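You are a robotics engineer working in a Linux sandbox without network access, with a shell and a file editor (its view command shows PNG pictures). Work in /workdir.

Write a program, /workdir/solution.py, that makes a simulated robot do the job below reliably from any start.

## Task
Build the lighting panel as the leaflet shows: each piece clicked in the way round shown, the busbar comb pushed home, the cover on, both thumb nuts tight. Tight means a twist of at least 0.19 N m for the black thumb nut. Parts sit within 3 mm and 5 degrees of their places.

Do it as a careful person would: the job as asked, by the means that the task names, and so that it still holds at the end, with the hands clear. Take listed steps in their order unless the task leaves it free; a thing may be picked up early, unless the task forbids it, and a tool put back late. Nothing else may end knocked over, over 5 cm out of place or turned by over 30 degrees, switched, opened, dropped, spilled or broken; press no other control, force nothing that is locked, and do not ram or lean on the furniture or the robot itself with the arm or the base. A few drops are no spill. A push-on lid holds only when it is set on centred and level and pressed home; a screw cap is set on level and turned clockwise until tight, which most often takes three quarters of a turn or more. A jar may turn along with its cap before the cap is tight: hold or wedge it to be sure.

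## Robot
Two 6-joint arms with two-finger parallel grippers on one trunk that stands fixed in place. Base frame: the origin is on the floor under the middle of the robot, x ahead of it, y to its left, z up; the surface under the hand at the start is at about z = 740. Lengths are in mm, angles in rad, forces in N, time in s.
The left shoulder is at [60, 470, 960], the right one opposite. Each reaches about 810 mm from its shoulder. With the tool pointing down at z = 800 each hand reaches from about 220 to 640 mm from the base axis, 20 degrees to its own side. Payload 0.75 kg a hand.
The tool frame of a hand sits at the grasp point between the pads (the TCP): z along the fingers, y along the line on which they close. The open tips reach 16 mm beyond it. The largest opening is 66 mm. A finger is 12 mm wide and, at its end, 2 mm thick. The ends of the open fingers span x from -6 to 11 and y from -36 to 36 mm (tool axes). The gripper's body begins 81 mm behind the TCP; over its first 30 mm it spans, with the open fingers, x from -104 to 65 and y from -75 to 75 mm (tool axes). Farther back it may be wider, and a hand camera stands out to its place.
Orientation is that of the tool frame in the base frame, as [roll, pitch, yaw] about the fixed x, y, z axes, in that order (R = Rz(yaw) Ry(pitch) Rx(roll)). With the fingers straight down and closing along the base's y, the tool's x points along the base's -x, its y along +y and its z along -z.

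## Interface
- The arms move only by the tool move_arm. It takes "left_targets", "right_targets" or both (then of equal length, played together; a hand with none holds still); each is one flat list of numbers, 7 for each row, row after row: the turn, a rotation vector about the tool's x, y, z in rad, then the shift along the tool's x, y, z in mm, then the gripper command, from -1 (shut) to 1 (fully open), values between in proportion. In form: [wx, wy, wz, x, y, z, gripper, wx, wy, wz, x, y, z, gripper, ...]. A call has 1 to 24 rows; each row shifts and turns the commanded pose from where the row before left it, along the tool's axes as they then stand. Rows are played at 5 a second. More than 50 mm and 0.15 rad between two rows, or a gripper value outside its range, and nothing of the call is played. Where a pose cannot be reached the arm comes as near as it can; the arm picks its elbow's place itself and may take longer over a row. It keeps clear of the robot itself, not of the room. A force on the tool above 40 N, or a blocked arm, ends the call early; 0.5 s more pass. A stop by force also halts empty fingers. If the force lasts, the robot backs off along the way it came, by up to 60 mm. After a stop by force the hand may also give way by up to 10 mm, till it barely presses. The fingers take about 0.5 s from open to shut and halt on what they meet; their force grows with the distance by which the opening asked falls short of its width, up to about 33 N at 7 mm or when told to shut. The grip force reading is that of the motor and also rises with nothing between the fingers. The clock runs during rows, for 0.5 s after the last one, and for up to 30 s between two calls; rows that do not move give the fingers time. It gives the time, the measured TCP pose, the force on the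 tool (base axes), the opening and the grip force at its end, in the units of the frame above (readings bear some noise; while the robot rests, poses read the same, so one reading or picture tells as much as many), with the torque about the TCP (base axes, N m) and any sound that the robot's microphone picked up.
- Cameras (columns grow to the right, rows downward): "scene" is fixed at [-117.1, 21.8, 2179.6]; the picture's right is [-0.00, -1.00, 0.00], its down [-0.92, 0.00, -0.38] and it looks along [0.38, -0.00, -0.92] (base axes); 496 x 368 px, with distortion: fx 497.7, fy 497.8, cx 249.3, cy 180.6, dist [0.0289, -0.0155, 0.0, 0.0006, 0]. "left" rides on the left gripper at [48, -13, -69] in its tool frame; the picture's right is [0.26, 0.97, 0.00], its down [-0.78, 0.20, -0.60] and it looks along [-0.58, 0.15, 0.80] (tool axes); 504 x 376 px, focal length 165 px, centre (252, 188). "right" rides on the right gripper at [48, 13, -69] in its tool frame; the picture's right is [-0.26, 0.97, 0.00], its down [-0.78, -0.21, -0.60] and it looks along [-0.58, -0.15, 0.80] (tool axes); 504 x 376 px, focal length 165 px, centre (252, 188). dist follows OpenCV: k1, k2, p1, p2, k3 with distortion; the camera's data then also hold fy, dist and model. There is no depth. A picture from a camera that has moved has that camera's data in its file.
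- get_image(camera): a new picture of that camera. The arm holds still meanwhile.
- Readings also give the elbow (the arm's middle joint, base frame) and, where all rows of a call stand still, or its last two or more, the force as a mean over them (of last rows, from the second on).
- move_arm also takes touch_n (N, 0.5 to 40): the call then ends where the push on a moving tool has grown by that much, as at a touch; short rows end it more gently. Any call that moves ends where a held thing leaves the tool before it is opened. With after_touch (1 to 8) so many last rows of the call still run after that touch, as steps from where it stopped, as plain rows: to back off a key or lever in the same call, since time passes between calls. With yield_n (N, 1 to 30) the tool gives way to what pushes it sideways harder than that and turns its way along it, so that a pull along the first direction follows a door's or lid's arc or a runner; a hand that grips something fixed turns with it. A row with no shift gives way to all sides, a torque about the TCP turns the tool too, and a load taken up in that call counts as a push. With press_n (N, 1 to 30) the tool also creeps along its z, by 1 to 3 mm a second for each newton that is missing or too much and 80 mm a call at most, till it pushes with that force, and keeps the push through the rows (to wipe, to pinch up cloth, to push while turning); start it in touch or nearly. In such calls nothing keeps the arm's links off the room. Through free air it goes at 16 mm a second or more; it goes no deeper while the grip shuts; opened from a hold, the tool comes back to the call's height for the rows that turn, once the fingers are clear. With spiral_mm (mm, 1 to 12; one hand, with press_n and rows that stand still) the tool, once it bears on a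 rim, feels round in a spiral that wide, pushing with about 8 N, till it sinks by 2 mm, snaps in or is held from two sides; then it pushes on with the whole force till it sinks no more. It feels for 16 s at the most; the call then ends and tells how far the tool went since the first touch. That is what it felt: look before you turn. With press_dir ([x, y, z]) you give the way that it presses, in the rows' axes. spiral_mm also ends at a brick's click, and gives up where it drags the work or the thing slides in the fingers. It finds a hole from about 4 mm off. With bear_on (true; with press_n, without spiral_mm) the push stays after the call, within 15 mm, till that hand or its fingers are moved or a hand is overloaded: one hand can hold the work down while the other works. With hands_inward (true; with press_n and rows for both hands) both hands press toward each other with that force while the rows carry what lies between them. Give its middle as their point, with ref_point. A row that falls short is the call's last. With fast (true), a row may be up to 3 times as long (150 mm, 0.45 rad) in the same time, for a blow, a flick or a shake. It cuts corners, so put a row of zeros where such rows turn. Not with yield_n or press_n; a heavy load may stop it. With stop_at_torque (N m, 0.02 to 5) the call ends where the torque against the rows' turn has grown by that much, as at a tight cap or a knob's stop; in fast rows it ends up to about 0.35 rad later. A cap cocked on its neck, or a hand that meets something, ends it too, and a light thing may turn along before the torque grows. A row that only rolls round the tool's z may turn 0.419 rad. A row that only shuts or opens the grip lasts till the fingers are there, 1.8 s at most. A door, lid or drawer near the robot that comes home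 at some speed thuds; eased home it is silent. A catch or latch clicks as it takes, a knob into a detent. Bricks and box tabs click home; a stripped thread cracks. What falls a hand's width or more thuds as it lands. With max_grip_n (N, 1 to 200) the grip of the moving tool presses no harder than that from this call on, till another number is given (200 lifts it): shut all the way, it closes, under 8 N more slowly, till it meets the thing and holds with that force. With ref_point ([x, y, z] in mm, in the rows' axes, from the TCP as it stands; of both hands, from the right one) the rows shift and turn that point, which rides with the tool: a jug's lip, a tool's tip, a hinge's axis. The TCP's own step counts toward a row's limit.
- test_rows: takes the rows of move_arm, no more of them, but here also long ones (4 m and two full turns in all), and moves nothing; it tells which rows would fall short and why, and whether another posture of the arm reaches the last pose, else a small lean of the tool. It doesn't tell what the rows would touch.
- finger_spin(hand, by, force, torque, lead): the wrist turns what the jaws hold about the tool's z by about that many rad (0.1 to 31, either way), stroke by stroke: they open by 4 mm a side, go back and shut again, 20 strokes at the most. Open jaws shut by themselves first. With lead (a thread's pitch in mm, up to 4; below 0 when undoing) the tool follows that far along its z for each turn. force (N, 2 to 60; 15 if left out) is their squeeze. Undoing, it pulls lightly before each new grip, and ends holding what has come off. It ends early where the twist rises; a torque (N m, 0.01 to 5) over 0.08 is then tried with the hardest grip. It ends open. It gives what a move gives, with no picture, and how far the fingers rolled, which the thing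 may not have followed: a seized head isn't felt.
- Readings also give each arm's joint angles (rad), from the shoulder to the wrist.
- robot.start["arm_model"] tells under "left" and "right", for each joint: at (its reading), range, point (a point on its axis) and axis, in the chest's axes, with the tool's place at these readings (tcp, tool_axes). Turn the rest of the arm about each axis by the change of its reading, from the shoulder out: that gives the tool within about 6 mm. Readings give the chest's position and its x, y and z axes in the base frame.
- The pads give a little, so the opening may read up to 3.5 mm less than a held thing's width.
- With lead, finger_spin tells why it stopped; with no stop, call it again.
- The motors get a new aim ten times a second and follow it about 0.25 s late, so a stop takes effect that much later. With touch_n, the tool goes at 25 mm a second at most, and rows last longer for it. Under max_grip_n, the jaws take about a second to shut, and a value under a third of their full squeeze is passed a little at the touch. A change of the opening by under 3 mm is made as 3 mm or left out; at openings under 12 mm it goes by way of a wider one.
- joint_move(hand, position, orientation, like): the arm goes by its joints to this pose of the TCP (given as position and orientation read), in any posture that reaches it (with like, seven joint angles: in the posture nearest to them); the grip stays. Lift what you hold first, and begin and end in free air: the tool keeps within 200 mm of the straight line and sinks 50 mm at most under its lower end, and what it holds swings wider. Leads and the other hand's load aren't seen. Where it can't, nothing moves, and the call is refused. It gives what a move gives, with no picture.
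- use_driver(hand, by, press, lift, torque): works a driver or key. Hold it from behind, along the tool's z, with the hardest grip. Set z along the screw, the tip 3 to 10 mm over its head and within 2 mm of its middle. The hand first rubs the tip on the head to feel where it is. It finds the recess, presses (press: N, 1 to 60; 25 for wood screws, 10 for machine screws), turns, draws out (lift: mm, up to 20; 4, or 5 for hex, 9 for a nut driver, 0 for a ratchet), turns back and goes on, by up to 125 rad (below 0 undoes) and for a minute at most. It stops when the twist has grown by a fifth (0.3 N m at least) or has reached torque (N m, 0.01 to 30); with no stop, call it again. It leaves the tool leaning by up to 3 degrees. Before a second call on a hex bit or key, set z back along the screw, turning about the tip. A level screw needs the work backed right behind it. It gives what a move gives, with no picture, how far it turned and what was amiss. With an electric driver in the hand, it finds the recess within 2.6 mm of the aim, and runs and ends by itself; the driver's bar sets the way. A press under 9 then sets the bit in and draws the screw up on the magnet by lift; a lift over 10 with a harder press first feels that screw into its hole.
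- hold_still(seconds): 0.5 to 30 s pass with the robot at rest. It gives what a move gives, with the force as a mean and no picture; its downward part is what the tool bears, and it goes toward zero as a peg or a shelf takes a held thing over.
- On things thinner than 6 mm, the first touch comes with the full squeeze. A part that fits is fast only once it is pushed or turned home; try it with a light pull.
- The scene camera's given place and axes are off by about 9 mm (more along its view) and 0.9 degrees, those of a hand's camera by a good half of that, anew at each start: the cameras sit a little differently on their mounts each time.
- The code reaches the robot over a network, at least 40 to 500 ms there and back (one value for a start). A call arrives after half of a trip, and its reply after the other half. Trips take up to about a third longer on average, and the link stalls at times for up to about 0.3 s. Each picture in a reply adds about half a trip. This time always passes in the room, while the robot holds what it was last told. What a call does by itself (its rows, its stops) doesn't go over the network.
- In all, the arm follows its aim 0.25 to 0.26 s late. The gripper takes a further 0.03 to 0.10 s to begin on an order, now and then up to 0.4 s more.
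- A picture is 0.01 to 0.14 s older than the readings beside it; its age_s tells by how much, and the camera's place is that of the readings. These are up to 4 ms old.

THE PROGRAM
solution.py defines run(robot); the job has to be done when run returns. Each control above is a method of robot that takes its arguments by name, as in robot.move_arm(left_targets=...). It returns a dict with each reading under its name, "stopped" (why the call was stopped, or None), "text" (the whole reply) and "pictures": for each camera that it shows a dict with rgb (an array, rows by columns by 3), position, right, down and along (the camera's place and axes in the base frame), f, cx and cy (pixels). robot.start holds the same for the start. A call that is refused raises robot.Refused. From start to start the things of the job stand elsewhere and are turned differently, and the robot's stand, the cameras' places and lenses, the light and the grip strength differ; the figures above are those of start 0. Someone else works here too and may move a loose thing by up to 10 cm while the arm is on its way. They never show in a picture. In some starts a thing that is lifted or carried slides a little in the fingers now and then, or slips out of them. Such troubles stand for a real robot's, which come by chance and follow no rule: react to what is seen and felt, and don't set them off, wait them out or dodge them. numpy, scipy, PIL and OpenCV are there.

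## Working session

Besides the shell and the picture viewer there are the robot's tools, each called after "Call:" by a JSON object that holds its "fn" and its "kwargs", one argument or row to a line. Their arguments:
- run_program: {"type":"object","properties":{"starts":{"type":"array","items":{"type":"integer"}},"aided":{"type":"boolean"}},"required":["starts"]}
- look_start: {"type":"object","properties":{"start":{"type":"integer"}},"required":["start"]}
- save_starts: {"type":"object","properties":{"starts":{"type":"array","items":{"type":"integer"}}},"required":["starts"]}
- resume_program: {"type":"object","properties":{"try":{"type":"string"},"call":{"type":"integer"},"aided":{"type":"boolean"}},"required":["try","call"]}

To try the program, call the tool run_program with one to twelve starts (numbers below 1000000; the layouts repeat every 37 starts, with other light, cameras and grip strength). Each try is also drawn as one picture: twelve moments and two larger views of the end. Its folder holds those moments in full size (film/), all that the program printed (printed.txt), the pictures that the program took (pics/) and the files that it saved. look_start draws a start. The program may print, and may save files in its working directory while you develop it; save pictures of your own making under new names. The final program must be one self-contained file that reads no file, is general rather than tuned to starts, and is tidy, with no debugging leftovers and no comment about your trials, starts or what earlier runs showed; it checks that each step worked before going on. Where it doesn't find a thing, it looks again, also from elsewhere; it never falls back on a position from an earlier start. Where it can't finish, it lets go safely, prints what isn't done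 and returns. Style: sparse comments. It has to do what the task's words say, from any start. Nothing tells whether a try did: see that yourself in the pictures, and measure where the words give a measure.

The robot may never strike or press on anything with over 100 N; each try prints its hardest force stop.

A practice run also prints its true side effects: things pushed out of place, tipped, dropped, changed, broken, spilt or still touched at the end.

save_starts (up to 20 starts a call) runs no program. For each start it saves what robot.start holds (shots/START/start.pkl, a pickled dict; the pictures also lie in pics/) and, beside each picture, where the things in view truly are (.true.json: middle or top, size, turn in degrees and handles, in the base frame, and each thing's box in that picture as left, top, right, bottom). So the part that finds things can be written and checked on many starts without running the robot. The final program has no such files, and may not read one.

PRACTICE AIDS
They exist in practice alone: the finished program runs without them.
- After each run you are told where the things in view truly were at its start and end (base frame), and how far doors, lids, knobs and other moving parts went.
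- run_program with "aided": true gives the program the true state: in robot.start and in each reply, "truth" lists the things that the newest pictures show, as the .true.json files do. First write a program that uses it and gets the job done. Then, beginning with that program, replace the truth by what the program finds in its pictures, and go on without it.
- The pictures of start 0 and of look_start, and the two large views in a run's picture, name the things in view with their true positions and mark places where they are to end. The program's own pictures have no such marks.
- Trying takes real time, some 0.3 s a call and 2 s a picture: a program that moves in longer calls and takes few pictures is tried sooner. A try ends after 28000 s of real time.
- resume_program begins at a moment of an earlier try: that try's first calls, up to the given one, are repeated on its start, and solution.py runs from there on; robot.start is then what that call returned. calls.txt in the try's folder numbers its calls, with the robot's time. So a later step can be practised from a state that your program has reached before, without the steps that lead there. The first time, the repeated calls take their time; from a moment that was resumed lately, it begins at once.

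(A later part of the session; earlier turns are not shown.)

```bash
cd /workdir && cat src/80_plan.py src/90_job.py
```

```text
# ---------------------------------------------------------------- planning

BALLS = np.array([(3, 2, 11, 6), (2.5, 4, 1, 8), (2, 8, -11, 12), (0, 13, -27, 17), (0, 18, -48, 23), (0, 18, -68, 23)])
PALM_BALLS = np.array([(0, y, -92, 27) for y in (-55, -20, 20, 55)]
                      + [(42, 0, -85, 33), (-40, 0, -122, 34), (-80, 0, -117, 34), (0, 0, -140, 42), (0, 0, -190, 42)])
REGRASP, HANDOVER, ASKEW = 3.0, 3.5, 8.0


class Grasps:
    """The ways to hold a kind of part: tool poses in its frame, with their widths, openings and costs."""

    def __init__(self, kind, arms):
        rows = []
        for middle, axis, half, penalty in kind.faces:
            y, (u, v) = np.eye(3)[axis], np.delete(np.eye(3), axis, 0)
            width = 2.0 * half[axis]
            for a in np.arange(0, 360, 15 if penalty else 5 if kind is NUT else 10) * DEG:
                z = np.cos(a) * u + np.sin(a) * v
                inside = np.array(half) - 1.8 - 5 * np.abs(np.cross(y, z))
                deepest = min(13.0, *(inside / np.abs(z + 1e-9))[np.abs(z) > 0.3])
                for flip in BOTH:
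                    R = np.c_[np.cross(flip * y, z), flip * y, z]
                    depths = np.arange(deepest, min(deepest, 0) - 0.1, -1.0)
                    G = np.array([frame(R, middle + d * z - R @ (TIP * [kind is not NUT, 1, 1])) for d in depths])
                    pts = spanned(G, hand_points(width + 4))
                    good = np.flatnonzero(clearance(pts, BERTH * 0.6, [(kind.shape, np.eye(4))], -1e3) > 1.2)
                    rows += [(G[k], width, min(66.0, width + 14), penalty + 0.06 * max(0, 9 - depths[k])) for k in good[:5:4]]
        self.kind = kind
        self.pose, self.width, self.opening, self.cost = (np.array(column) for column in zip(*rows))
        self.hand = np.array([apply(G, hand_points(w)) for G, w in zip(self.pose, self.opening)])
        self.askew = np.zeros(len(rows))
        self.passing, self.pitches = self.handovers(*arms)

    def including(self, G):
        """A copy with the present grasp as a last one, which costs more the further it is from a proper one."""
        away = np.linalg.norm(self.pose[:, :3, 3] - G[:3, 3], axis=1) + 35 * np.linalg.norm(self.pose[:, :3, :3] - G[:3, :3], axis=(1, 2))
        more, k = copy.copy(self), np.r_[np.arange(len(away)), away.argmin()]
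        for name in ('pose', 'width', 'opening', 'cost', 'hand', 'askew'):
            setattr(more, name, getattr(self, name)[k])
        more.passing, more.pitches = self.passing[k][:, k], self.pitches[k][:, k]
        more.askew[-1] = ASKEW * (away.min() > 12 or G[:3, 1] @ more.pose[-1, :3, 1] < np.cos(7 * DEG))
        more.pose[-1], more.hand[-1], more.cost[-1] = G, apply(G, hand_points(more.opening[-1])), np.inf
        return more

    def meeting(self, left, right, pitch):
        """Poses in the air in which the two hands can hold the part by these grasps."""
        a, b = self.pose[left], self.pose[right]
        across = b[:, :3, 2] - a[:, :3, 2]
        across /= np.linalg.norm(across, axis=1)[:, None]
        ahead = a[:, :3, 2] + b[:, :3, 2] + 1e-3 * a[:, :3, 0]
        ahead -= across * (ahead * across).sum(1)[:, None]
        ahead /= np.linalg.norm(ahead, axis=1)[:, None]
        M = np.tile(np.eye(4), (len(a), 1, 1))
        M[:, :3, :3] = rot(Y * pitch) @ np.stack([ahead, across, np.cross(ahead, across)], axis=1)
        M[:, :3, 3] = np.array([380.0, 0, 950]) - M[:, :3, :3] @ self.kind.shape.centre
        return M

    def handovers(self, left_arm, right_arm):
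        """Cost and pitch of a handover for each left and right grasp."""
        n = len(self.pose)
        fingers = [np.array([np.c_[on_finger(BALLS[:, :3], w, s), BALLS[:, 3]] for w in self.opening]) for s in BOTH]
        balls = np.concatenate([*fingers, np.tile(PALM_BALLS, (n, 1, 1))], axis=1)
        centres, radii = spanned(self.pose, balls[..., :3]).astype(np.float32), balls[0, :, 3]
        cost, pitches = np.full((n, n), np.inf), np.zeros((n, n))
        for i in range(n * (self.kind is not COVER)):
            j = np.flatnonzero(self.pose[:, :3, 2] @ self.pose[i, :3, 2] < 0.3)
            squares = (centres[j] ** 2).sum(2)[..., None] + (centres[i] ** 2).sum(1) - 2 * centres[j] @ centres[i].T
            room = (np.sqrt(np.maximum(squares, 0)) - radii[:, None] - radii).min((1, 2))
            cost[i, j] = np.where(room > 6, np.exp(-room / 15) * 1.5 + 5 * (self.kind in (COMB, NUT)), np.inf)
        left, right = np.nonzero(np.isfinite(cost))
        options = np.array([0.6, 1.1, 1.55])
        ease = np.array([effort(left_arm, M @ self.pose[left], 0.1, spare=12) + effort(right_arm, M @ self.pose[right], 0.1, spare=12)
                         for M in (self.meeting(left, right, pitch) for pitch in options)])
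        cost[left, right] += ease.min(0)
        pitches[left, right] = options[ease.argmin(0)]
        return cost, pitches


def effort(arm, M, lean=0.6, rise=25, spare=2.0):
    """Cost of working at these tool poses; infinite where the arm cannot get there and away."""
    behind, above = M.copy(), M.copy()
    behind[..., :3, 3] -= 45 * M[..., :3, 2]
    above[..., 2, 3] += rise
    room = arm.room(M)
    fine = (room > spare) & (arm.room(behind) > spare - 4) & (arm.room(above) > spare - 3)
    tilt = np.arccos(np.clip(-M[..., 2, 2], -1, 1))
    return np.where(fine, lean * (tilt / (45 * DEG)) ** 2 + (0.6 + 2 * lean * lean) * np.exp(-np.maximum(room, 0) / 14), np.inf)


def can_press(arm, M):
    """Whether the shoulder has the travel left that a firm push needs."""
    return (arm.solve(M) - arm.offset)[..., 1] < HIGH[1] - 0.06


class Plan:
    """The cheapest chain of picks, set-downs and handovers that brings a part to its seat; move is the first of them."""

    def __init__(self, bench, thing, grasps, seat, failures=()):
        self.bench, self.thing, self.arms, self.things = bench, thing, list(bench.arms.values()), bench.scenery(thing)
        self.holder = next((a for a, arm in enumerate(self.arms) if arm.load is thing), None)
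        g = self.grasps = grasps if self.holder is None else grasps.including(inv(self.arms[self.holder].hold))
        self.slack = np.isinf(g.cost) * 2.5
        self.seats = [seat @ turn for turn in thing.kind.turns[::12 if thing.kind is NUT else 1]]
        seated = np.array([[self.seating(arm, seat) for seat in self.seats] for arm in self.arms])
        self.seat_of, self.seated = seated.argmin(1), seated.min(1) + g.askew
        self.shunned = {what: np.zeros_like(self.seated) for what in ('take', 'set', 'pass', 'fit')}
        for what, arm, G in filter(None, failures):
            self.shunned[what][self.arms.index(arm)] += 3.0 * (np.linalg.norm(g.pose[:, :3, :3] - G[:3, :3], axis=(1, 2)) < 0.3)
        self.seated += self.shunned['fit']
        self.spots, self.staged, self.checked = [], np.zeros((0, *self.seated.shape)), set()
        if self.holder is None:
            self.first, self.starts = self.taking(thing.pose)
        else:
            self.first = np.full(self.seated.shape, np.inf)
            self.first[self.holder, -1] = 0
        if (self.first + self.seated).min() >= REGRASP + 1 + self.first.min() + self.seated.min() < np.inf:
            self.stage()
        while self.solve():
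            pass

    def tight(self, cost, M, pts):
        """Adds a cost for little room round the hand, where there is a cost."""
        k = np.flatnonzero(np.isfinite(cost))
        if len(k):
            pts = pts(k)
            room = np.minimum(*[clearance(pts - d * M[k, None, :3, 2], BERTH, self.things) for d in (0, 22)])
            cost[k] += np.where(room + self.slack[k] > 0.9, np.exp(-np.maximum(room, 0) / 3), np.inf)
        return cost

    def seating(self, arm, seat):
        g, kind = self.grasps, self.thing.kind
        M = seat @ g.pose
        cost = effort(arm, M, 1.2, kind.rise, 4 - 1.5 * self.slack)
        lean = np.arccos(np.clip(-g.pose[:, 2, 2], -1, 1))
        cost[(lean > kind.lean + 2 * DEG * self.slack) | (np.abs(g.pose[:, 1, 1]) < 0.9) | ~can_press(arm, M)] = np.inf
        if kind is NUT:
            cost += (lean / (5 * DEG)) ** 2 + np.where(np.abs(arm.solve(M)[:, 5]) < 2.1, 0, np.inf)
        return self.tight(cost, M, lambda k: spanned(M[k], np.array([hand_points(w + 5) for w in g.width[k]])))

    def taking(self, pose, coarse=1):
        """For each arm and grasp, the cost of taking the part at this pose, and the pose; a nut may be taken any way round."""
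        g, kind = self.grasps, self.thing.kind
        poses = np.array([pose @ turn for turn in kind.turns[:12 if kind is NUT else 1:coarse]])
        costs = np.array([[self.tight(effort(arm, P @ g.pose) + g.cost + self.shunned['take'][a], P @ g.pose, lambda k: apply(P, g.hand[k]))
                           for a, arm in enumerate(self.arms)] for P in poses])
        return costs.min(0), poses[costs.argmin(0)]

    def dragging(self):
        """Arm, tool pose and shift for drawing the part to a better place with the fingertips on its top, or None."""
        thing, options = self.thing, []
        body = apply(thing.pose, thing.kind.skin)
        tops = Relief([(thing.shape, thing.pose)], thing.middle, thing.shape.radius + 6).places
        flat = (tops[..., 2] - cv2.erode(tops[..., 2], np.ones((6, 6))) < 4) & (tops[..., 2] > body[:, 2].min() + 5)
        tops = tops[::3, ::3][flat[::3, ::3]]
        tops = tops[np.argsort(np.linalg.norm(tops - thing.middle, axis=1))[:30]]
        Rs = attitudes((0, 15, 30, 40, 50))
        toes = np.array([R @ TIP - Z * 5 * abs(R[2, 0]) for R in Rs])
        M = np.array([frame(R, top - toe) for top in tops for R, toe in zip(Rs, toes)]).reshape(-1, 4, 4)
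        off = np.repeat(np.linalg.norm((tops - thing.middle)[:, :2], axis=1), len(Rs))
        for a, far in itertools.product(np.arange(0, 360, 30) * DEG, (25, 50, 80, 120)):
            shift = far * np.array([np.cos(a), np.sin(a), 0])
            room = clearance(body + np.linspace(0, 1, 2 + far // 8)[:, None, None] * shift, 0.0, self.things, 0)
            reach = min(norm((thing.middle + shift - arm.root)[:2]) for arm in self.arms)
            if room.min() > min(room[0] - 0.5, 3) and self.bench.within(thing.middle + shift) > min(self.bench.within(thing.middle), 20):
                options.append((min(self.taking(shifted(thing.pose, shift), 3)[0].min(), 6) + max(reach - 600, 0) / 25 - room[-1] / 8 + far / 60, shift))
        for _, shift in sorted(options, key=lambda option: option[0])[:8]:
            ends, best = M + frame(0 * DOWN, shift) * (np.arange(4) < 3)[:, None], None
            for arm in self.arms:
                cost = effort(arm, M) + effort(arm, ends) + off / 10 + 2 * np.abs(M[:, 2, 1])
                for k in np.argsort(cost)[:min(400, np.isfinite(cost).sum())]:
                    hand = apply(shifted(M[k], Z * 3), hand_points(0))
                    if (clearance(hand[None], BERTH, [(thing.shape, thing.pose)])[0] > 0.5
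                            and clearance(hand + np.linspace(0, 1, 7)[:, None, None] * shift, BERTH, self.things).min() > 2):
                        best = min(best or (np.inf,), (cost[k], arm, M[k], shift), key=lambda option: option[0])
                        break
            if best:
                return best[1:]
        return None

    def stage(self):
        """Poses at free places, with the cost of each grasp there; neighbours are checked when one is chosen."""
        g, kind = self.grasps, self.thing.kind
        spots, costs = [], []
        places = self.bench.free_places(self.thing)
        for R in kind.rests:
            low = (apply(kind.resting(R, np.zeros(2)), g.hand)[..., 2] - TABLE - BERTH).min(1) + self.slack
            k = np.flatnonzero(low > 1.2)
            M = np.array([kind.resting(rot(Z * a * DEG) @ R, p, p[2]) for p, _ in places for a in range(0, 360, 30)]).reshape(-1, 4, 4)
            cost = np.full((len(M), 2, len(g.pose)), np.inf)
            for a, arm in enumerate(self.arms):
                cost[:, a, k] = (effort(arm, M[:, None] @ g.pose[k], spare=8 - 2 * self.slack[k]) + np.exp(-low[k] / 3)
                                 + np.repeat([c for _, c in places], 12)[:, None])
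            spots.append(M)
            costs.append(cost)
        self.spots, self.staged = np.concatenate(spots), np.concatenate(costs)

    def solve(self):
        """Finds the cheapest chain; true if it uses a place that had yet to be checked, so that it must be found anew."""
        g = self.grasps
        passing = np.array([g.passing, g.passing.T]) + g.askew[:, None] + self.shunned['pass'][::-1, None]
        levels = [(self.seated, None, None, None)]
        for _ in range(4):
            value = levels[-1][0]
            down = self.staged + (self.staged + value + g.cost).min((1, 2))[:, None, None]
            over = passing + (value + g.cost)[::-1, None]
            options = np.array([value, down.min(0, initial=np.inf) + REGRASP + self.shunned['set'], over.min(2) + HANDOVER])
            levels.append((options.min(0), options.argmin(0), down, over))
        total = self.first + levels[-1][0]
        self.cost, self.moves, used = total.min(), [], set()
        if self.cost == np.inf:
            return False
        a, k = np.unravel_index(total.argmin(), total.shape)
        if self.holder is None:
            self.moves.append(('take', self.arms[a], k, self.starts[a, k]))
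        for (value, *_), (_, choice, down, over) in reversed(list(itertools.pairwise(levels))):
            if choice[a, k] == 1:
                s = down[:, a, k].argmin()
                self.moves.append(('set', self.arms[a], k, self.spots[s]))
                used.add((s, a))
                a, k = np.unravel_index((self.staged[s] + value + g.cost).argmin(), value.shape)
                self.moves.append(('take', self.arms[a], k, self.spots[s]))
                used.add((s, a))
            elif choice[a, k] == 2:
                other = over[a, k].argmin()
                left, right = (other, k) if a else (k, other)
                a, k = 1 - a, other
                self.moves.append(('pass', self.arms[a], k, g.meeting([left], [right], g.pitches[left, right])[0]))
        self.moves.append(('fit', self.arms[a], k, self.seats[self.seat_of[a, k]]))
        used -= self.checked
        for s, a in used:
            self.tight(self.staged[s, a], self.spots[s] @ g.pose, lambda k: apply(self.spots[s], g.hand[k]))
        self.checked |= used
        return bool(used)


# ---------------------------------------------------------------- handling

IN_HAND = spread((1.5, 0.7, 1.5), (1, 3, 1.5)), spread((5, 1, 5), (2, 10, 4))
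UPRIGHT = spread((1.5, 0.3, 1.0), 0.3), spread((4, 0.3, 3), (0.3, 2, 0.3))
SHOW = []


def say(*words):
    print(*[np.round(w, 1) if isinstance(w, np.ndarray) else round(float(w), 2) if isinstance(w, (float, np.floating)) else w for w in words])


def six(t):
    return np.r_[t[:3], t[3:] / DEG]


class Hands:
    """Picking up, handing over and setting down. A grasp is (tool pose in the part's frame, width, opening)."""

    def __init__(self, bench):
        self.bench = bench

    def close_in(self, arm, thing, grasp, pose):
        """Moves in from behind a grasp and shuts the fingers on the part."""
        G, width, opening = grasp
        M = pose @ G
        arm.grip = opening / 33 - 1
        arm.line(back(M, 17))
        arm.settle(back(M, 15), TIP, 3.0, 2)
        arm.settle(M, TIP, 1.3, 3)
        err = six(gap(M, arm.pose, TIP))
        hold = inv(arm.pose) @ pose
        hold[1, 3] -= apply(hold, G[:3, 3])[1]
        arm.jaws(0, rest=1)
        say('   in', err, 'width', arm.width, width)
        if not -4.5 < arm.width - width < 3:
            arm.jaws(opening, rest=1)
            arm.line(back(M, 45))
            raise Trouble('the fingers missed the %s' % thing.kind.name)
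        arm.load, arm.hold, arm.taken, arm.span = thing, hold, hold, (width - 5, max(width, arm.width) + 3)

    def approach(self, arm, thing, M):
        """Goes to a pose behind M and gives the pose that the part is seen in from there."""
        bench, kind, before = self.bench, thing.kind, thing.pose
        bench.park(bench.other(arm))
        arm.grip = 1.0
        M = back(M, 45)
        bench.travel(arm, arm.raised(arm.solve(M), max(0.0, TABLE + 75 - M[2, 3])))
        view = bench.picture(arm)
        bench.observe(view)
        if thing not in bench.loose or thing.kind is not kind or norm(gap(before, thing.pose)[3:]) > 0.3:
            raise Changed('the %s is not as it was' % kind.name)
        fit = Fit(view, thing.shape, thing.pose, thing.doubt, bench.scenery(thing))
        weight = weigh([view], thing.shape, fit.pose, bench.scenery(thing))
        say('   look', fit.share, np.array(weight), six(gap(before, fit.pose)), thing.margin)
        SHOW.append((view, [(thing.shape, fit.pose)]))
        if not plausible(kind, fit.share, weight, 0.65):
            bench.forget(thing, thing.doubt is not ON_BENCH)
            raise Changed('the %s is not where it was' % kind.name)
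        return fit.pose

    def drag(self, thing, arm, M, shift):
        local = inv(thing.pose) @ M
        M = self.approach(arm, thing, M) @ local
        arm.grip = -1.0
        arm.line(shifted(back(M, 8), Z * 5))
        arm.settle(shifted(M, Z * 4), TIP, 2.0, 3)
        arm.bear(shifted(M, -Z), TIP, [-Z * 2, -Z * 4])
        say('   drag', shift, six(gap(M, arm.pose, TIP)), arm.force)
        start = arm.pose
        arm.line(shifted(start, shift), 0.3, force=3 * unit(shift) - 7 * Z)
        say('   dragged', six(gap(M, arm.pose, TIP)), arm.force)
        thing.pose = shifted(thing.pose, gap(start, arm.pose, TIP)[:3] * [1, 1, 0])
        arm.relax()
        arm.line(shifted(back(arm.pose, 30), Z * 25))
        arm.jaws(66, rest=1)
        self.bench.observe(self.bench.picture(arm))

    def grasp(self, arm, thing, grasp, pose):
        thing.pose = pose
        pose = self.approach(arm, thing, pose @ grasp[0])
        try:
            self.close_in(arm, thing, grasp, pose)
        except Trouble:
            self.bench.forget(thing, True)
            raise

    def take(self, arm, thing, grasp, pose):
        self.grasp(arm, thing, grasp, pose)
        arm.line(shifted(arm.pose, Z * 28))
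        self.inspect(arm)

    def inspect(self, arm):
        """Measures how the part sits in the fingers, and gives the view."""
        bench, thing, tool = self.bench, arm.load, arm.pose
        view, kind = bench.picture(arm), thing.kind
        A = carry(tool[:3, 3], thing.middle) @ np.kron(np.eye(2), tool[:3, :3])
        others, swung = bench.scenery(thing), [(twisted(arm.hold, np.r_[0, 0, 0, Y * a], TIP - 7 * Z), IN_HAND[1]) for a in np.arange(-1.6, 1.7, 0.4)]
        fits = [Fit(view, thing.shape, tool @ hold, A @ cov @ A.T, others)
                for hold, cov in zip((arm.taken, arm.hold), UPRIGHT if kind is NUT else IN_HAND)]
        fit = max(fits, key=lambda f: f.share + 0.04 * (f is fits[0]))
        if fit.share < (0.5 if kind is NUT else 0.34):
            more = [Fit(view, thing.shape, tool @ hold, A @ cov @ A.T, others) for hold, cov in swung]
            fit = max([fit, *more], key=lambda f: f.share + 0.08 * (f is fit))
        thing.pose = fit.pose
        thing.vote(view, others)
        bench.sort_out(FAMILY[kind])
        say('   held', *[f.share for f in fits], fit.share, np.array(weigh([view], thing.shape, fit.pose, others))[1:] * 10, six(gap(tool @ arm.hold, fit.pose, thing.shape.centre)), arm.width, thing.margin)
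        SHOW.append((view, [(thing.shape, fit.pose)]))
        arm.hold, mistaken = inv(tool) @ thing.pose, thing.kind is not kind or not np.allclose(thing.pose, fit.pose)
        if mistaken or fit is not fits[0]:
            arm.taken = arm.hold
        if mistaken:
            raise Changed('the %s was mistaken' % kind.name)
        return view

    def carry(self, arm, pose):
        M = pose @ inv(arm.hold)
        if arm.room(M) < -2:
            raise Trouble('the %s cannot be carried there' % arm.load.kind.name)
        self.bench.travel(arm, arm.solve(M))
        return self.inspect(arm)

    def release(self, arm, extra=14):
        arm.load = None
        with contextlib.suppress(Trouble):
            arm.relax()
        arm.jaws(arm.width + extra, rest=1)
        arm.line(back(arm.pose, 42))

    def shed(self, arm):
        """Lowers whatever is in the fingers onto a free spot and lets go."""
        bench, thing = self.bench, arm.load
        arm.span = -1, 70
        low = min(apply(thing.pose, thing.kind.skin)[:, 2].min(), (apply(arm.pose, hand_points(arm.width))[:, 2] - BERTH).min())
        places = [np.r_[thing.middle[:2], TABLE]] + [p for p, _ in bench.free_places(thing)]
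        M = np.array([shifted(arm.pose, np.r_[(p - thing.middle)[:2], p[2] + 4 - low]) for p in places])
        merit = [min(bench.within(p), 70) / 20 - norm(p - thing.middle) / 200 for p in places]
        goal = M[(np.minimum(arm.room(M), 4) + 3 * np.minimum(bench.room(arm, M), 4) + merit).argmax()]
        with contextlib.suppress(Trouble):
            bench.park(bench.other(arm))
            bench.travel(arm, arm.raised(arm.solve(goal), 35))
            for height in range(26, -15, -8):
                arm.nudge(apply(goal, TIP) + Z * height, TIP)
                if apply(arm.pose, TIP)[2] > apply(goal, TIP)[2] + height + 4:
                    break
        bench.forget(thing, True)
        self.release(arm, 25)

    def lay(self, arm, thing, grasp, pose):
        bench = self.bench
        bench.park(bench.other(arm))
        bench.observe(self.carry(arm, shifted(pose, Z * 25)))
        M, middle = pose @ inv(arm.hold), apply(arm.hold, thing.shape.centre)
        if bench.room(arm, M[None], load=False)[0] < -2.5 or clearance(apply(pose, thing.kind.skin)[None], 0.0, bench.scenery(thing), 0)[0] < -0.5:
            raise Changed('no room to set the %s down' % thing.kind.name)
        arm.line(shifted(M, Z * 5))
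        for depth in (1, 3, 5):
            goal = apply(shifted(M, -Z * depth), middle)
            arm.nudge(np.r_[apply(arm.pose, middle)[:2], goal[2]], middle)
            if apply(arm.pose, middle)[2] > goal[2] + 1.5:
                break
        say('   down', depth, six(gap(M, arm.pose, middle)), arm.force)
        self.release(arm)
        thing.pose = settled(thing.kind, thing.pose)

    def receive(self, arm, thing, grasp, pose):
        bench, giver = self.bench, self.bench.other(arm)
        bench.park(arm)
        self.carry(giver, pose)
        arm.grip = grasp[2] / 33 - 1
        bench.travel(arm, arm.solve(back(thing.pose @ grasp[0], 45)))
        self.close_in(arm, thing, grasp, thing.pose)
        self.release(giver)
        bench.park(giver)
        self.inspect(arm)

    def press(self, spot, way, attitudes, width, forces, travel=0.0):
        """Pushes with the fingertips from a spot of the panel on, ever harder, until something snaps."""
        bench, base = self.bench, self.bench.survey.base
        M = base @ np.array([frame(R, spot - R @ TIP) for R in attitudes])
        way, options = base[:3, :3] @ way, []
        for arm in bench.arms.values():
            cost = effort(arm, M, 0.8)
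            for k in np.flatnonzero(np.isfinite(cost) & can_press(arm, M)):
                room = bench.room(arm, np.array([shifted(M[k], -4 * way), back(shifted(M[k], -4 * way), 25)]), width).min()
                options += [(cost[k] + 2 * np.exp(-room / 2), arm, M[k])] * int(room > -1)
        if not options:
            raise Trouble('found no way to press')
        _, arm, M = min(options, key=lambda option: option[0])
        bench.park(bench.other(arm))
        arm.grip = width / 33 - 1
        bench.travel(arm, arm.solve(back(shifted(M, -5 * way), 30)))
        view = bench.picture(arm)
        fit = Fit(view, bench.panel, base, bench.survey.doubt(view), bench.scenery()[1:])
        SHOW.append((view, [(bench.panel, fit.pose)]))
        M = fit.pose @ inv(base) @ M
        arm.line(shifted(M, -5 * way))
        arm.settle(shifted(M, -4 * way), TIP, 1.2, 4)
        say('   press', arm.hand, fit.share, six(fit.twist), six(gap(M, arm.pose, TIP)))
        if travel:
            M = shifted(M, way * travel)
            arm.line(M, 0.25)
            arm.settle(M, TIP, 2.0, 2)
        bench.heard = ''
        for force in forces:
            if 'snap' not in bench.heard:
                arm.bear(M, TIP, [unit(way - 0.3 * Z) * force * k for k in (0.6, 1)])
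                say('   pushed', force, gap(M, arm.pose, TIP)[:3] @ base[:3, :3], arm.force @ base[:3, :3])
        arm.relax()
        arm.line(shifted(arm.pose, -5 * way))
        arm.line(back(arm.pose, 35))
        return arm
```

```bash
cd /workdir && cat src/92_fit.py
```

```text
# ---------------------------------------------------------------- fitting

FIRM = (8, 15, 20, 24, 28, 32)
SPOTS = np.mgrid[-3:3.1:0.5, -3:3.1:0.5].reshape(2, -1).T


class Seating:
    """Brings a held part into its seat. Offsets and misses are in the base's axes."""

    def __init__(self, hands, arm, seat, lean=np.zeros(3)):
        self.hands, self.bench, self.arm, self.seat, self.lean = hands, hands.bench, arm, seat, lean
        self.local, self.axes = inv(self.bench.survey.base) @ seat, self.bench.survey.base[:3, :3]

    @property
    def foot(self):
        return self.arm.hold[:3, 3]

    @property
    def miss(self):
        t = gap(self.seat, self.arm.pose @ self.arm.hold)
        return np.r_[t[:3] @ self.axes, t[3:] @ self.axes / DEG]

    def tool(self, offset):
        return shifted(self.seat, self.axes @ offset) @ inv(self.arm.hold)

    def sight(self, view=None):
        """Measures the part and the seat in one picture."""
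        bench = self.bench
        view = view or self.hands.inspect(self.arm)
        fit = Fit(view, bench.panel, bench.survey.base, bench.survey.doubt(view), bench.scenery()[1:])
        SHOW[-1][1].append((bench.panel, fit.pose))
        self.seat = fit.pose @ self.local
        say('   panel', fit.share, six(fit.twist), 'miss', self.miss)

    def arrive(self, way):
        """Follows the offsets of a way in, looking at each."""
        self.bench.park(self.bench.other(self.arm))
        self.sight(self.hands.carry(self.arm, shifted(self.seat, self.axes @ way[0])))
        for offset in way[1:]:
            self.hover(offset)
            self.sight()
        self.bench.heard = ''

    def hover(self, offset, within=(1.2, 1.2, 2.0)):
        M = self.tool(offset)
        if np.abs(self.miss[3:]).max() > 0.6 or norm(self.miss[:3] - offset) > 14:
            self.arm.line(M)
        self.arm.settle(M, self.foot, np.abs(self.axes @ within), 4)
        say('   hover', np.array(offset), self.miss)

    def bear(self, force, offset, aside=0.8):
        push = self.axes @ (self.lean * aside - Z * force)
        self.arm.bear(self.tool(offset), self.foot, [push / 2, push])
        say('   bear', force, np.array(offset), self.miss, self.arm.force)

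    def sink(self, spot):
        """Lowers the part until it rests on something."""
        for _ in range(6):
            goal = self.miss[2] - 5
            self.bear(1.5, (*spot, goal))
            if self.miss[2] > goal + 2:
                break

    def pecks(self, rim, window, tries=7):
        """Sets the part down at one spot after another; yields whether it has passed the height of the rim."""
        belief, trim = np.exp(-0.5 * (SPOTS ** 2).sum(1) / 1.1 ** 2), np.zeros(2)

        def passes(spots):
            return np.exp(-0.5 * (((spots[..., None, :] - SPOTS) / window) ** 4).sum(-1))

        for k in range(tries):
            spot = SPOTS[(passes(SPOTS) @ belief).argmax()]
            self.hover((*spot, rim + 3), (0.9, 0.8, 2.0))
            self.arm.nudge(self.seat[:3, 3] + self.axes @ (*spot, rim - 2), self.foot)
            say('   nudged', self.miss)
            self.sink(spot + trim)
            yield self.miss[2] < rim - 2.6
            belief *= 1 - 0.9 * passes(self.miss[:2])
            trim = np.clip(trim + 0.5 * (spot - self.miss[:2]), -1.5, 1.5)
            self.arm.relax()
            if k % 2:
                self.hover((*spot, rim + 4))
                self.sight()

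    def click(self):
        """Presses ever harder, and a little towards the neighbour, until the part snaps in."""
        for force in (2, *FIRM):
            if 'snap' not in self.bench.heard and (force > 2 or self.miss[0] * self.lean[0] < -0.7):
                self.bear(force, np.clip(self.miss[:3], (-1, -0.5, -20), (0, 0.5, 20)), 3 + 0.05 * force)
        return 'snap' in self.bench.heard

    def give_up(self, offset):
        self.arm.line(self.tool((*self.miss[:2], offset[2])))
        raise Trouble('the %s did not go in' % self.arm.load.kind.name)


def way_in(kind):
    if kind in (NEUTRAL, EARTH):
        return [(0, 0, 20), (0, 0, 9)]
    if kind is STOP:
        return [(4, 0, 75), (2.5, 0, 55), (1.5, 0, 10)]
    return [(7 if kind is BLANK else 12, 0, 20), (2.5, 0, 10)]


COMB_SHELF = np.array([0, -61, 14])
SWEEP = 27 * DEG
LIMIT = [6]


class Fitter:
    """Does the job, step by step."""

    def __init__(self, robot):
        self.bench = Bench(robot)
        self.hands = Hands(self.bench)
        self.grasps = functools.cache(lambda kind: Grasps(kind, self.bench.arms.values()))

    @property
    def step(self):
        return len(self.bench.fitted)

    def plan(self, kind, at, failures):
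        """The plan for a part of this kind; a nut that the cover would screen off is fetched before it."""
        bench = self.bench
        for arm in bench.arms.values():
            if arm.load and arm.load.kind is not kind:
                self.put_down(arm)
        bench.recall(kind)
        things = [t for t in bench.loose if t.kind is kind]
        if not things:
            raise Trouble('the %s was not found' % kind.name)
        held = [t for t in things if any(arm.load is t for arm in bench.arms.values())]
        seat = bench.survey.base @ frame(p=COMB_SHELF if kind is COMB else at)
        for nut in [t for t in bench.loose if t.kind is NUT and kind is COVER and not held and len(failures) < 3]:
            plan = Plan(bench, nut, self.grasps(NUT), bench.survey.base @ frame(p=STEPS[-1][1]), failures)
            plan.things.append((COVER.shape, seat))
            if plan.moves and plan.taking(nut.pose)[0].min() > plan.first.min() + 1:
                return plan
        return min((Plan(bench, thing, self.grasps(kind), seat, failures) for thing in held or things), key=lambda p: p.cost)

    def mount(self, thing):
        bench = self.bench
        bench.loose.remove(thing)
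        if thing.kind is COVER:
            bench.lid = frame(p=STEPS[self.step][1])
        else:
            bench.panel = bench.panel.plus(thing.shape, STEPS[self.step][1])
        bench.fitted.append(thing.kind)

    def clip(self, arm, thing, grasp, seat):
        kind, way, on_rail = thing.kind, way_in(thing.kind), thing.kind not in (NEUTRAL, EARTH)
        seating = Seating(self.hands, arm, seat, -X * on_rail)
        seating.arrive(way)
        for k, sunk in enumerate(seating.pecks(4.8, (3.0, 1.0) if on_rail else (0.9, 0.9))):
            if (sunk or k > 2) and seating.click() or (sunk and not on_rail):
                break
        else:
            seating.give_up(way[0])
        self.hands.release(arm, 9)
        for _ in range(2):
            if self.bench.heard.rfind('snap') <= self.bench.heard.rfind('pop'):
                top = kind.shape.bounds[1, 2]
                self.hands.press(seating.local[:3, 3] + ((0, 10, 68) if top > 60 else (0, 0, top)), -Z, attitudes((0, 12, 24)), 0, FIRM)
        if self.bench.heard.rfind('snap') <= self.bench.heard.rfind('pop'):
            raise Trouble('the %s did not click in' % kind.name)
        self.mount(thing)

    def comb(self, arm, thing, grasp, seat):
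        seating = Seating(self.hands, arm, seat)
        seating.arrive([(0, 0, 45), (0, 0, 10)])
        if not any(seating.pecks(5.0, (0.9, 3.0))):
            seating.give_up((0, 0, 45))
        self.hands.release(arm, 6)
        leans = [rot(X * a * DEG) @ rot(Z * s * np.pi / 2) @ DOWN for a in (25, 35, 45, 55) for s in BOTH]
        home = np.array(STEPS[self.step][1])
        miss = COMB_SHELF - home
        for forces in ((8, 14, 20), (14, 20, 26), (20, 26, 32)):
            miss = self.placed(self.hands.press(home + (0, miss[1] - 17, 6), Y, leans, 46, forces, 3 - miss[1]), thing)
            if norm(miss[:3]) < 2.5 and norm(miss[3:]) < 4:
                return self.mount(thing)
            if norm(miss[[0, 2]]) > 3 or norm(miss[3:]) > 8:
                break
        raise Trouble('the comb did not go home')

    def placed(self, arm, thing):
        """How far the part of this step is seen to be from its place, in mm and degrees."""
        bench, place = self.bench, frame(p=STEPS[self.step][1])
        view, others = bench.picture(arm), bench.scenery(thing)[1:]
        base = Fit(view, bench.panel, bench.survey.base, bench.survey.doubt(view), [*others, (thing.shape, bench.survey.base @ place)]).pose
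        others.append((bench.panel, base))
        last = inv(bench.survey.base) @ thing.pose
        fits = [Fit(view, thing.shape, base @ pose, spread(2.5, 1.5), others)
                for pose in (place, last, shifted(place, (last - place)[:3, 3] / 2))]
        fit = max(fits, key=lambda f: f.share + 0.03 * (f is fits[0]))
        miss = gap(place, inv(base) @ fit.pose) / np.repeat([1, DEG], 3)
        SHOW.append((view, [(thing.shape, fit.pose), (bench.panel, base)]))
        say('   placed', *[f.share for f in fits], np.array(weigh([view], thing.shape, fit.pose, others)), miss)
        if fit.share < 0.3:
            bench.forget(thing, True)
            raise Trouble('the %s is not in its place' % thing.kind.name)
        thing.pose = bench.survey.base @ inv(base) @ fit.pose
        return miss

    def cover(self, arm, thing, grasp, seat):
        seating = Seating(self.hands, arm, seat)
        seating.arrive([(0, 0, 50), (0, 0, 36)])
        if not any(seating.miss[2] < 2.5 for _ in seating.pecks(22.0, (0.8, 0.8), 10)):
            seating.give_up((0, 0, 50))
        self.hands.release(arm, 9)
        miss = self.placed(arm, thing)
        if norm(miss[:3]) > 3 or norm(miss[3:]) > 2:
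            raise Trouble('the cover is not seated')
        self.mount(thing)

    def nut(self, arm, thing, grasp, seat):
        if arm.load:
            seating = Seating(self.hands, arm, seat)
            seating.arrive([(0, 0, 36), (0, 0, 26)])
            self.thread(arm, seating)
        else:
            self.hands.grasp(arm, thing, grasp, frame(seat[:3, :3], thing.pose[:3, 3]))
        self.tighten(arm, seat[2, 3])
        miss = self.placed(arm, thing)
        if norm(miss[:2]) > 3 or miss[2] > 3.5:
            raise Trouble('the nut has not run down its stud')
        self.mount(thing)

    def thread(self, arm, seating):
        """Sets the nut down and wriggles it until it drops over the stud."""
        for _ in seating.pecks(14.5, (0.8, 0.8), 24):
            for by in (0.4, -0.8, 0.4) * int(seating.miss[2] > 12):
                arm.roll(by)
                say('   wriggle', seating.miss)
            if seating.miss[2] < 12 and norm(seating.miss[:2]) < 3.5:
                seating.sink(seating.miss[:2])
                if seating.miss[2] < 8.5:
                    return
        seating.give_up((0, 0, 36))

    def tighten(self, arm, level):
        """Turns the nut in strokes short enough to pass the modules, until two of them have met a firm twist."""
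        head = apply(arm.hold, Z * 11)
        start = shifted(arm.pose @ frame(rot(Z * -SWEEP), head * [1, 1, 0]), Z * (level + 1 - arm.load.pose[2, 3]))
        first, twists, firm = (arm.solve(start) - arm.offset)[5], [0.06] * 5, 0
        arm.load = None
        arm.relax()
        for stroke in range(80):
            arm.jaws(34, rest=1)
            arm.roll(first - arm.read[5], 0.35)
            if stroke % 8 == 0:
                arm.bear(start, TIP, [np.zeros(3)])
            arm.settle(start, TIP, 2.5, 2)
            arm.jaws(0, rest=0)
            if not 20 < arm.width < 28:
                break
            while (left := first + 2 * SWEEP - arm.read[5]) > 0.06 and arm.width > 20:
                beyond = np.array(twists) - np.median(twists)
                twists.append(arm.roll(min(left, 0.07 if beyond[-1] > 0.1 else 0.32)))
                if twists[-1] - np.median(twists) > (0.26 if (beyond > 0.1).sum() < 25 else 0.22):
                    firm += 1
                    break
            say('   stroke', stroke, np.array(twists[-3:]) * 100, arm.width, gap(start, arm.pose)[:3])
            if firm > 1:
                break
        self.hands.release(arm, 34 - arm.width)
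        if firm < 2:
            raise Trouble('the nut did not get tight')

    def recover(self):
        """Brings the arms into a known state after a trouble."""
        for arm in self.bench.arms.values():
            if arm.emptied:
                arm.span = -1, 70
                arm.jaws(0, rest=1)
                if arm.width > 3:
                    self.hands.shed(arm)
                else:
                    self.bench.forget(arm.load, True)
                    arm.load = None
            if arm.adrift and arm.away:
                arm.push(Z * 30)
                arm.anchor()

    def advance(self):
        """Does the next step."""
        step, failures, drags = self.step, [], 0
        kind, at = STEPS[step]
        fit = {COMB: self.comb, COVER: self.cover, NUT: self.nut}.get(kind, self.clip)
        acts = {'take': self.hands.take, 'set': self.hands.lay, 'pass': self.hands.receive, 'fit': fit}
        for _ in range(40):
            move = None
            try:
                self.recover()
                plan = self.plan(kind, at, failures)
                topples = plan.thing.pose[2, 2] > 0.9 and plan.thing.kind in (NUT, BLANK, STOP, *FAMILY[BLUE_BREAKER])
                awkward = not plan.moves or plan.first.min() > 3.5 and not topples
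                if plan.holder is None and awkward and drags < 5 and (drag := plan.dragging()):
                    drags += 1
                    say('  drag', plan.first.min(), 'call', self.bench.robot.n)
                    self.hands.drag(plan.thing, *drag)
                    continue
                if not plan.moves:
                    if plan.holder is not None:
                        self.put_down(plan.arms[plan.holder])
                    raise Trouble('found no way to bring the %s' % kind.name)
                on_stud = kind is NUT and plan.holder is None and norm((apply(inv(self.bench.survey.base), plan.thing.pose[:3, 3]) - at) / (4, 4, 9)) < 1
                what, arm, k, pose = plan.moves[-on_stud]
                grasp, move = (plan.grasps.pose[k], plan.grasps.width[k], plan.grasps.opening[k]), (what, arm, plan.grasps.pose[k])
                say(' ', ' '.join(w + a.hand[0].upper() for w, a, _, _ in plan.moves), k, 'cost', plan.cost, 'call', self.bench.robot.n,
                    'tilt', np.arccos(min(1, -(pose @ grasp[0])[2, 2])) / DEG, 'room', float(arm.room(pose @ grasp[0])))
                acts[what](arm, plan.thing, grasp, pose)
            except Trouble as trouble:
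                print('%d: %s.' % (self.bench.robot.n, trouble))
                failures += [move] * (not isinstance(trouble, Changed))
                if len(failures) >= LIMIT[0] or failures.count(None) > 2:
                    break
            if self.step > step:
                return
        raise Trouble('the %s could not be fitted' % kind.name)

    def put_down(self, arm):
        """Leaves what the arm holds on the bench."""
        for rank in (0, 0, 12, 30):
            plan = Plan(self.bench, arm.load, self.grasps(arm.load.kind), self.bench.survey.base)
            plan.stage()
            costs = plan.staged[:, plan.holder, -1] + plan.staged.min((1, 2))
            if np.isfinite(costs).sum() > rank:
                with contextlib.suppress(Trouble):
                    self.hands.lay(arm, arm.load, None, plan.spots[np.argsort(costs)[rank]])
                self.recover()
            if not arm.load:
                return
        self.hands.shed(arm)

    def leave(self):
        """Lets go of everything and takes the hands away."""
        for arm in sorted(self.bench.arms.values(), key=lambda a: not a.load):
            for _ in range(3):
                try:
                    self.recover()
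                    if arm.load:
                        self.put_down(arm)
                    self.bench.park(arm)
                    break
                except (Trouble, self.bench.robot.Refused) as trouble:
                    print('The %s hand was not cleared: %s.' % (arm.hand, trouble))


def run(robot):
    fitter = Fitter(robot)
    try:
        fitter.bench.take_stock()
        while fitter.step < len(STEPS):
            fitter.advance()
        print('The panel is built.')
    except (Trouble, robot.Refused) as trouble:
        print('Gave up: %s. Not fitted: %s.' % (trouble, ', '.join(kind.name for kind, _ in STEPS[fitter.step:])))
    finally:
        fitter.leave()
```

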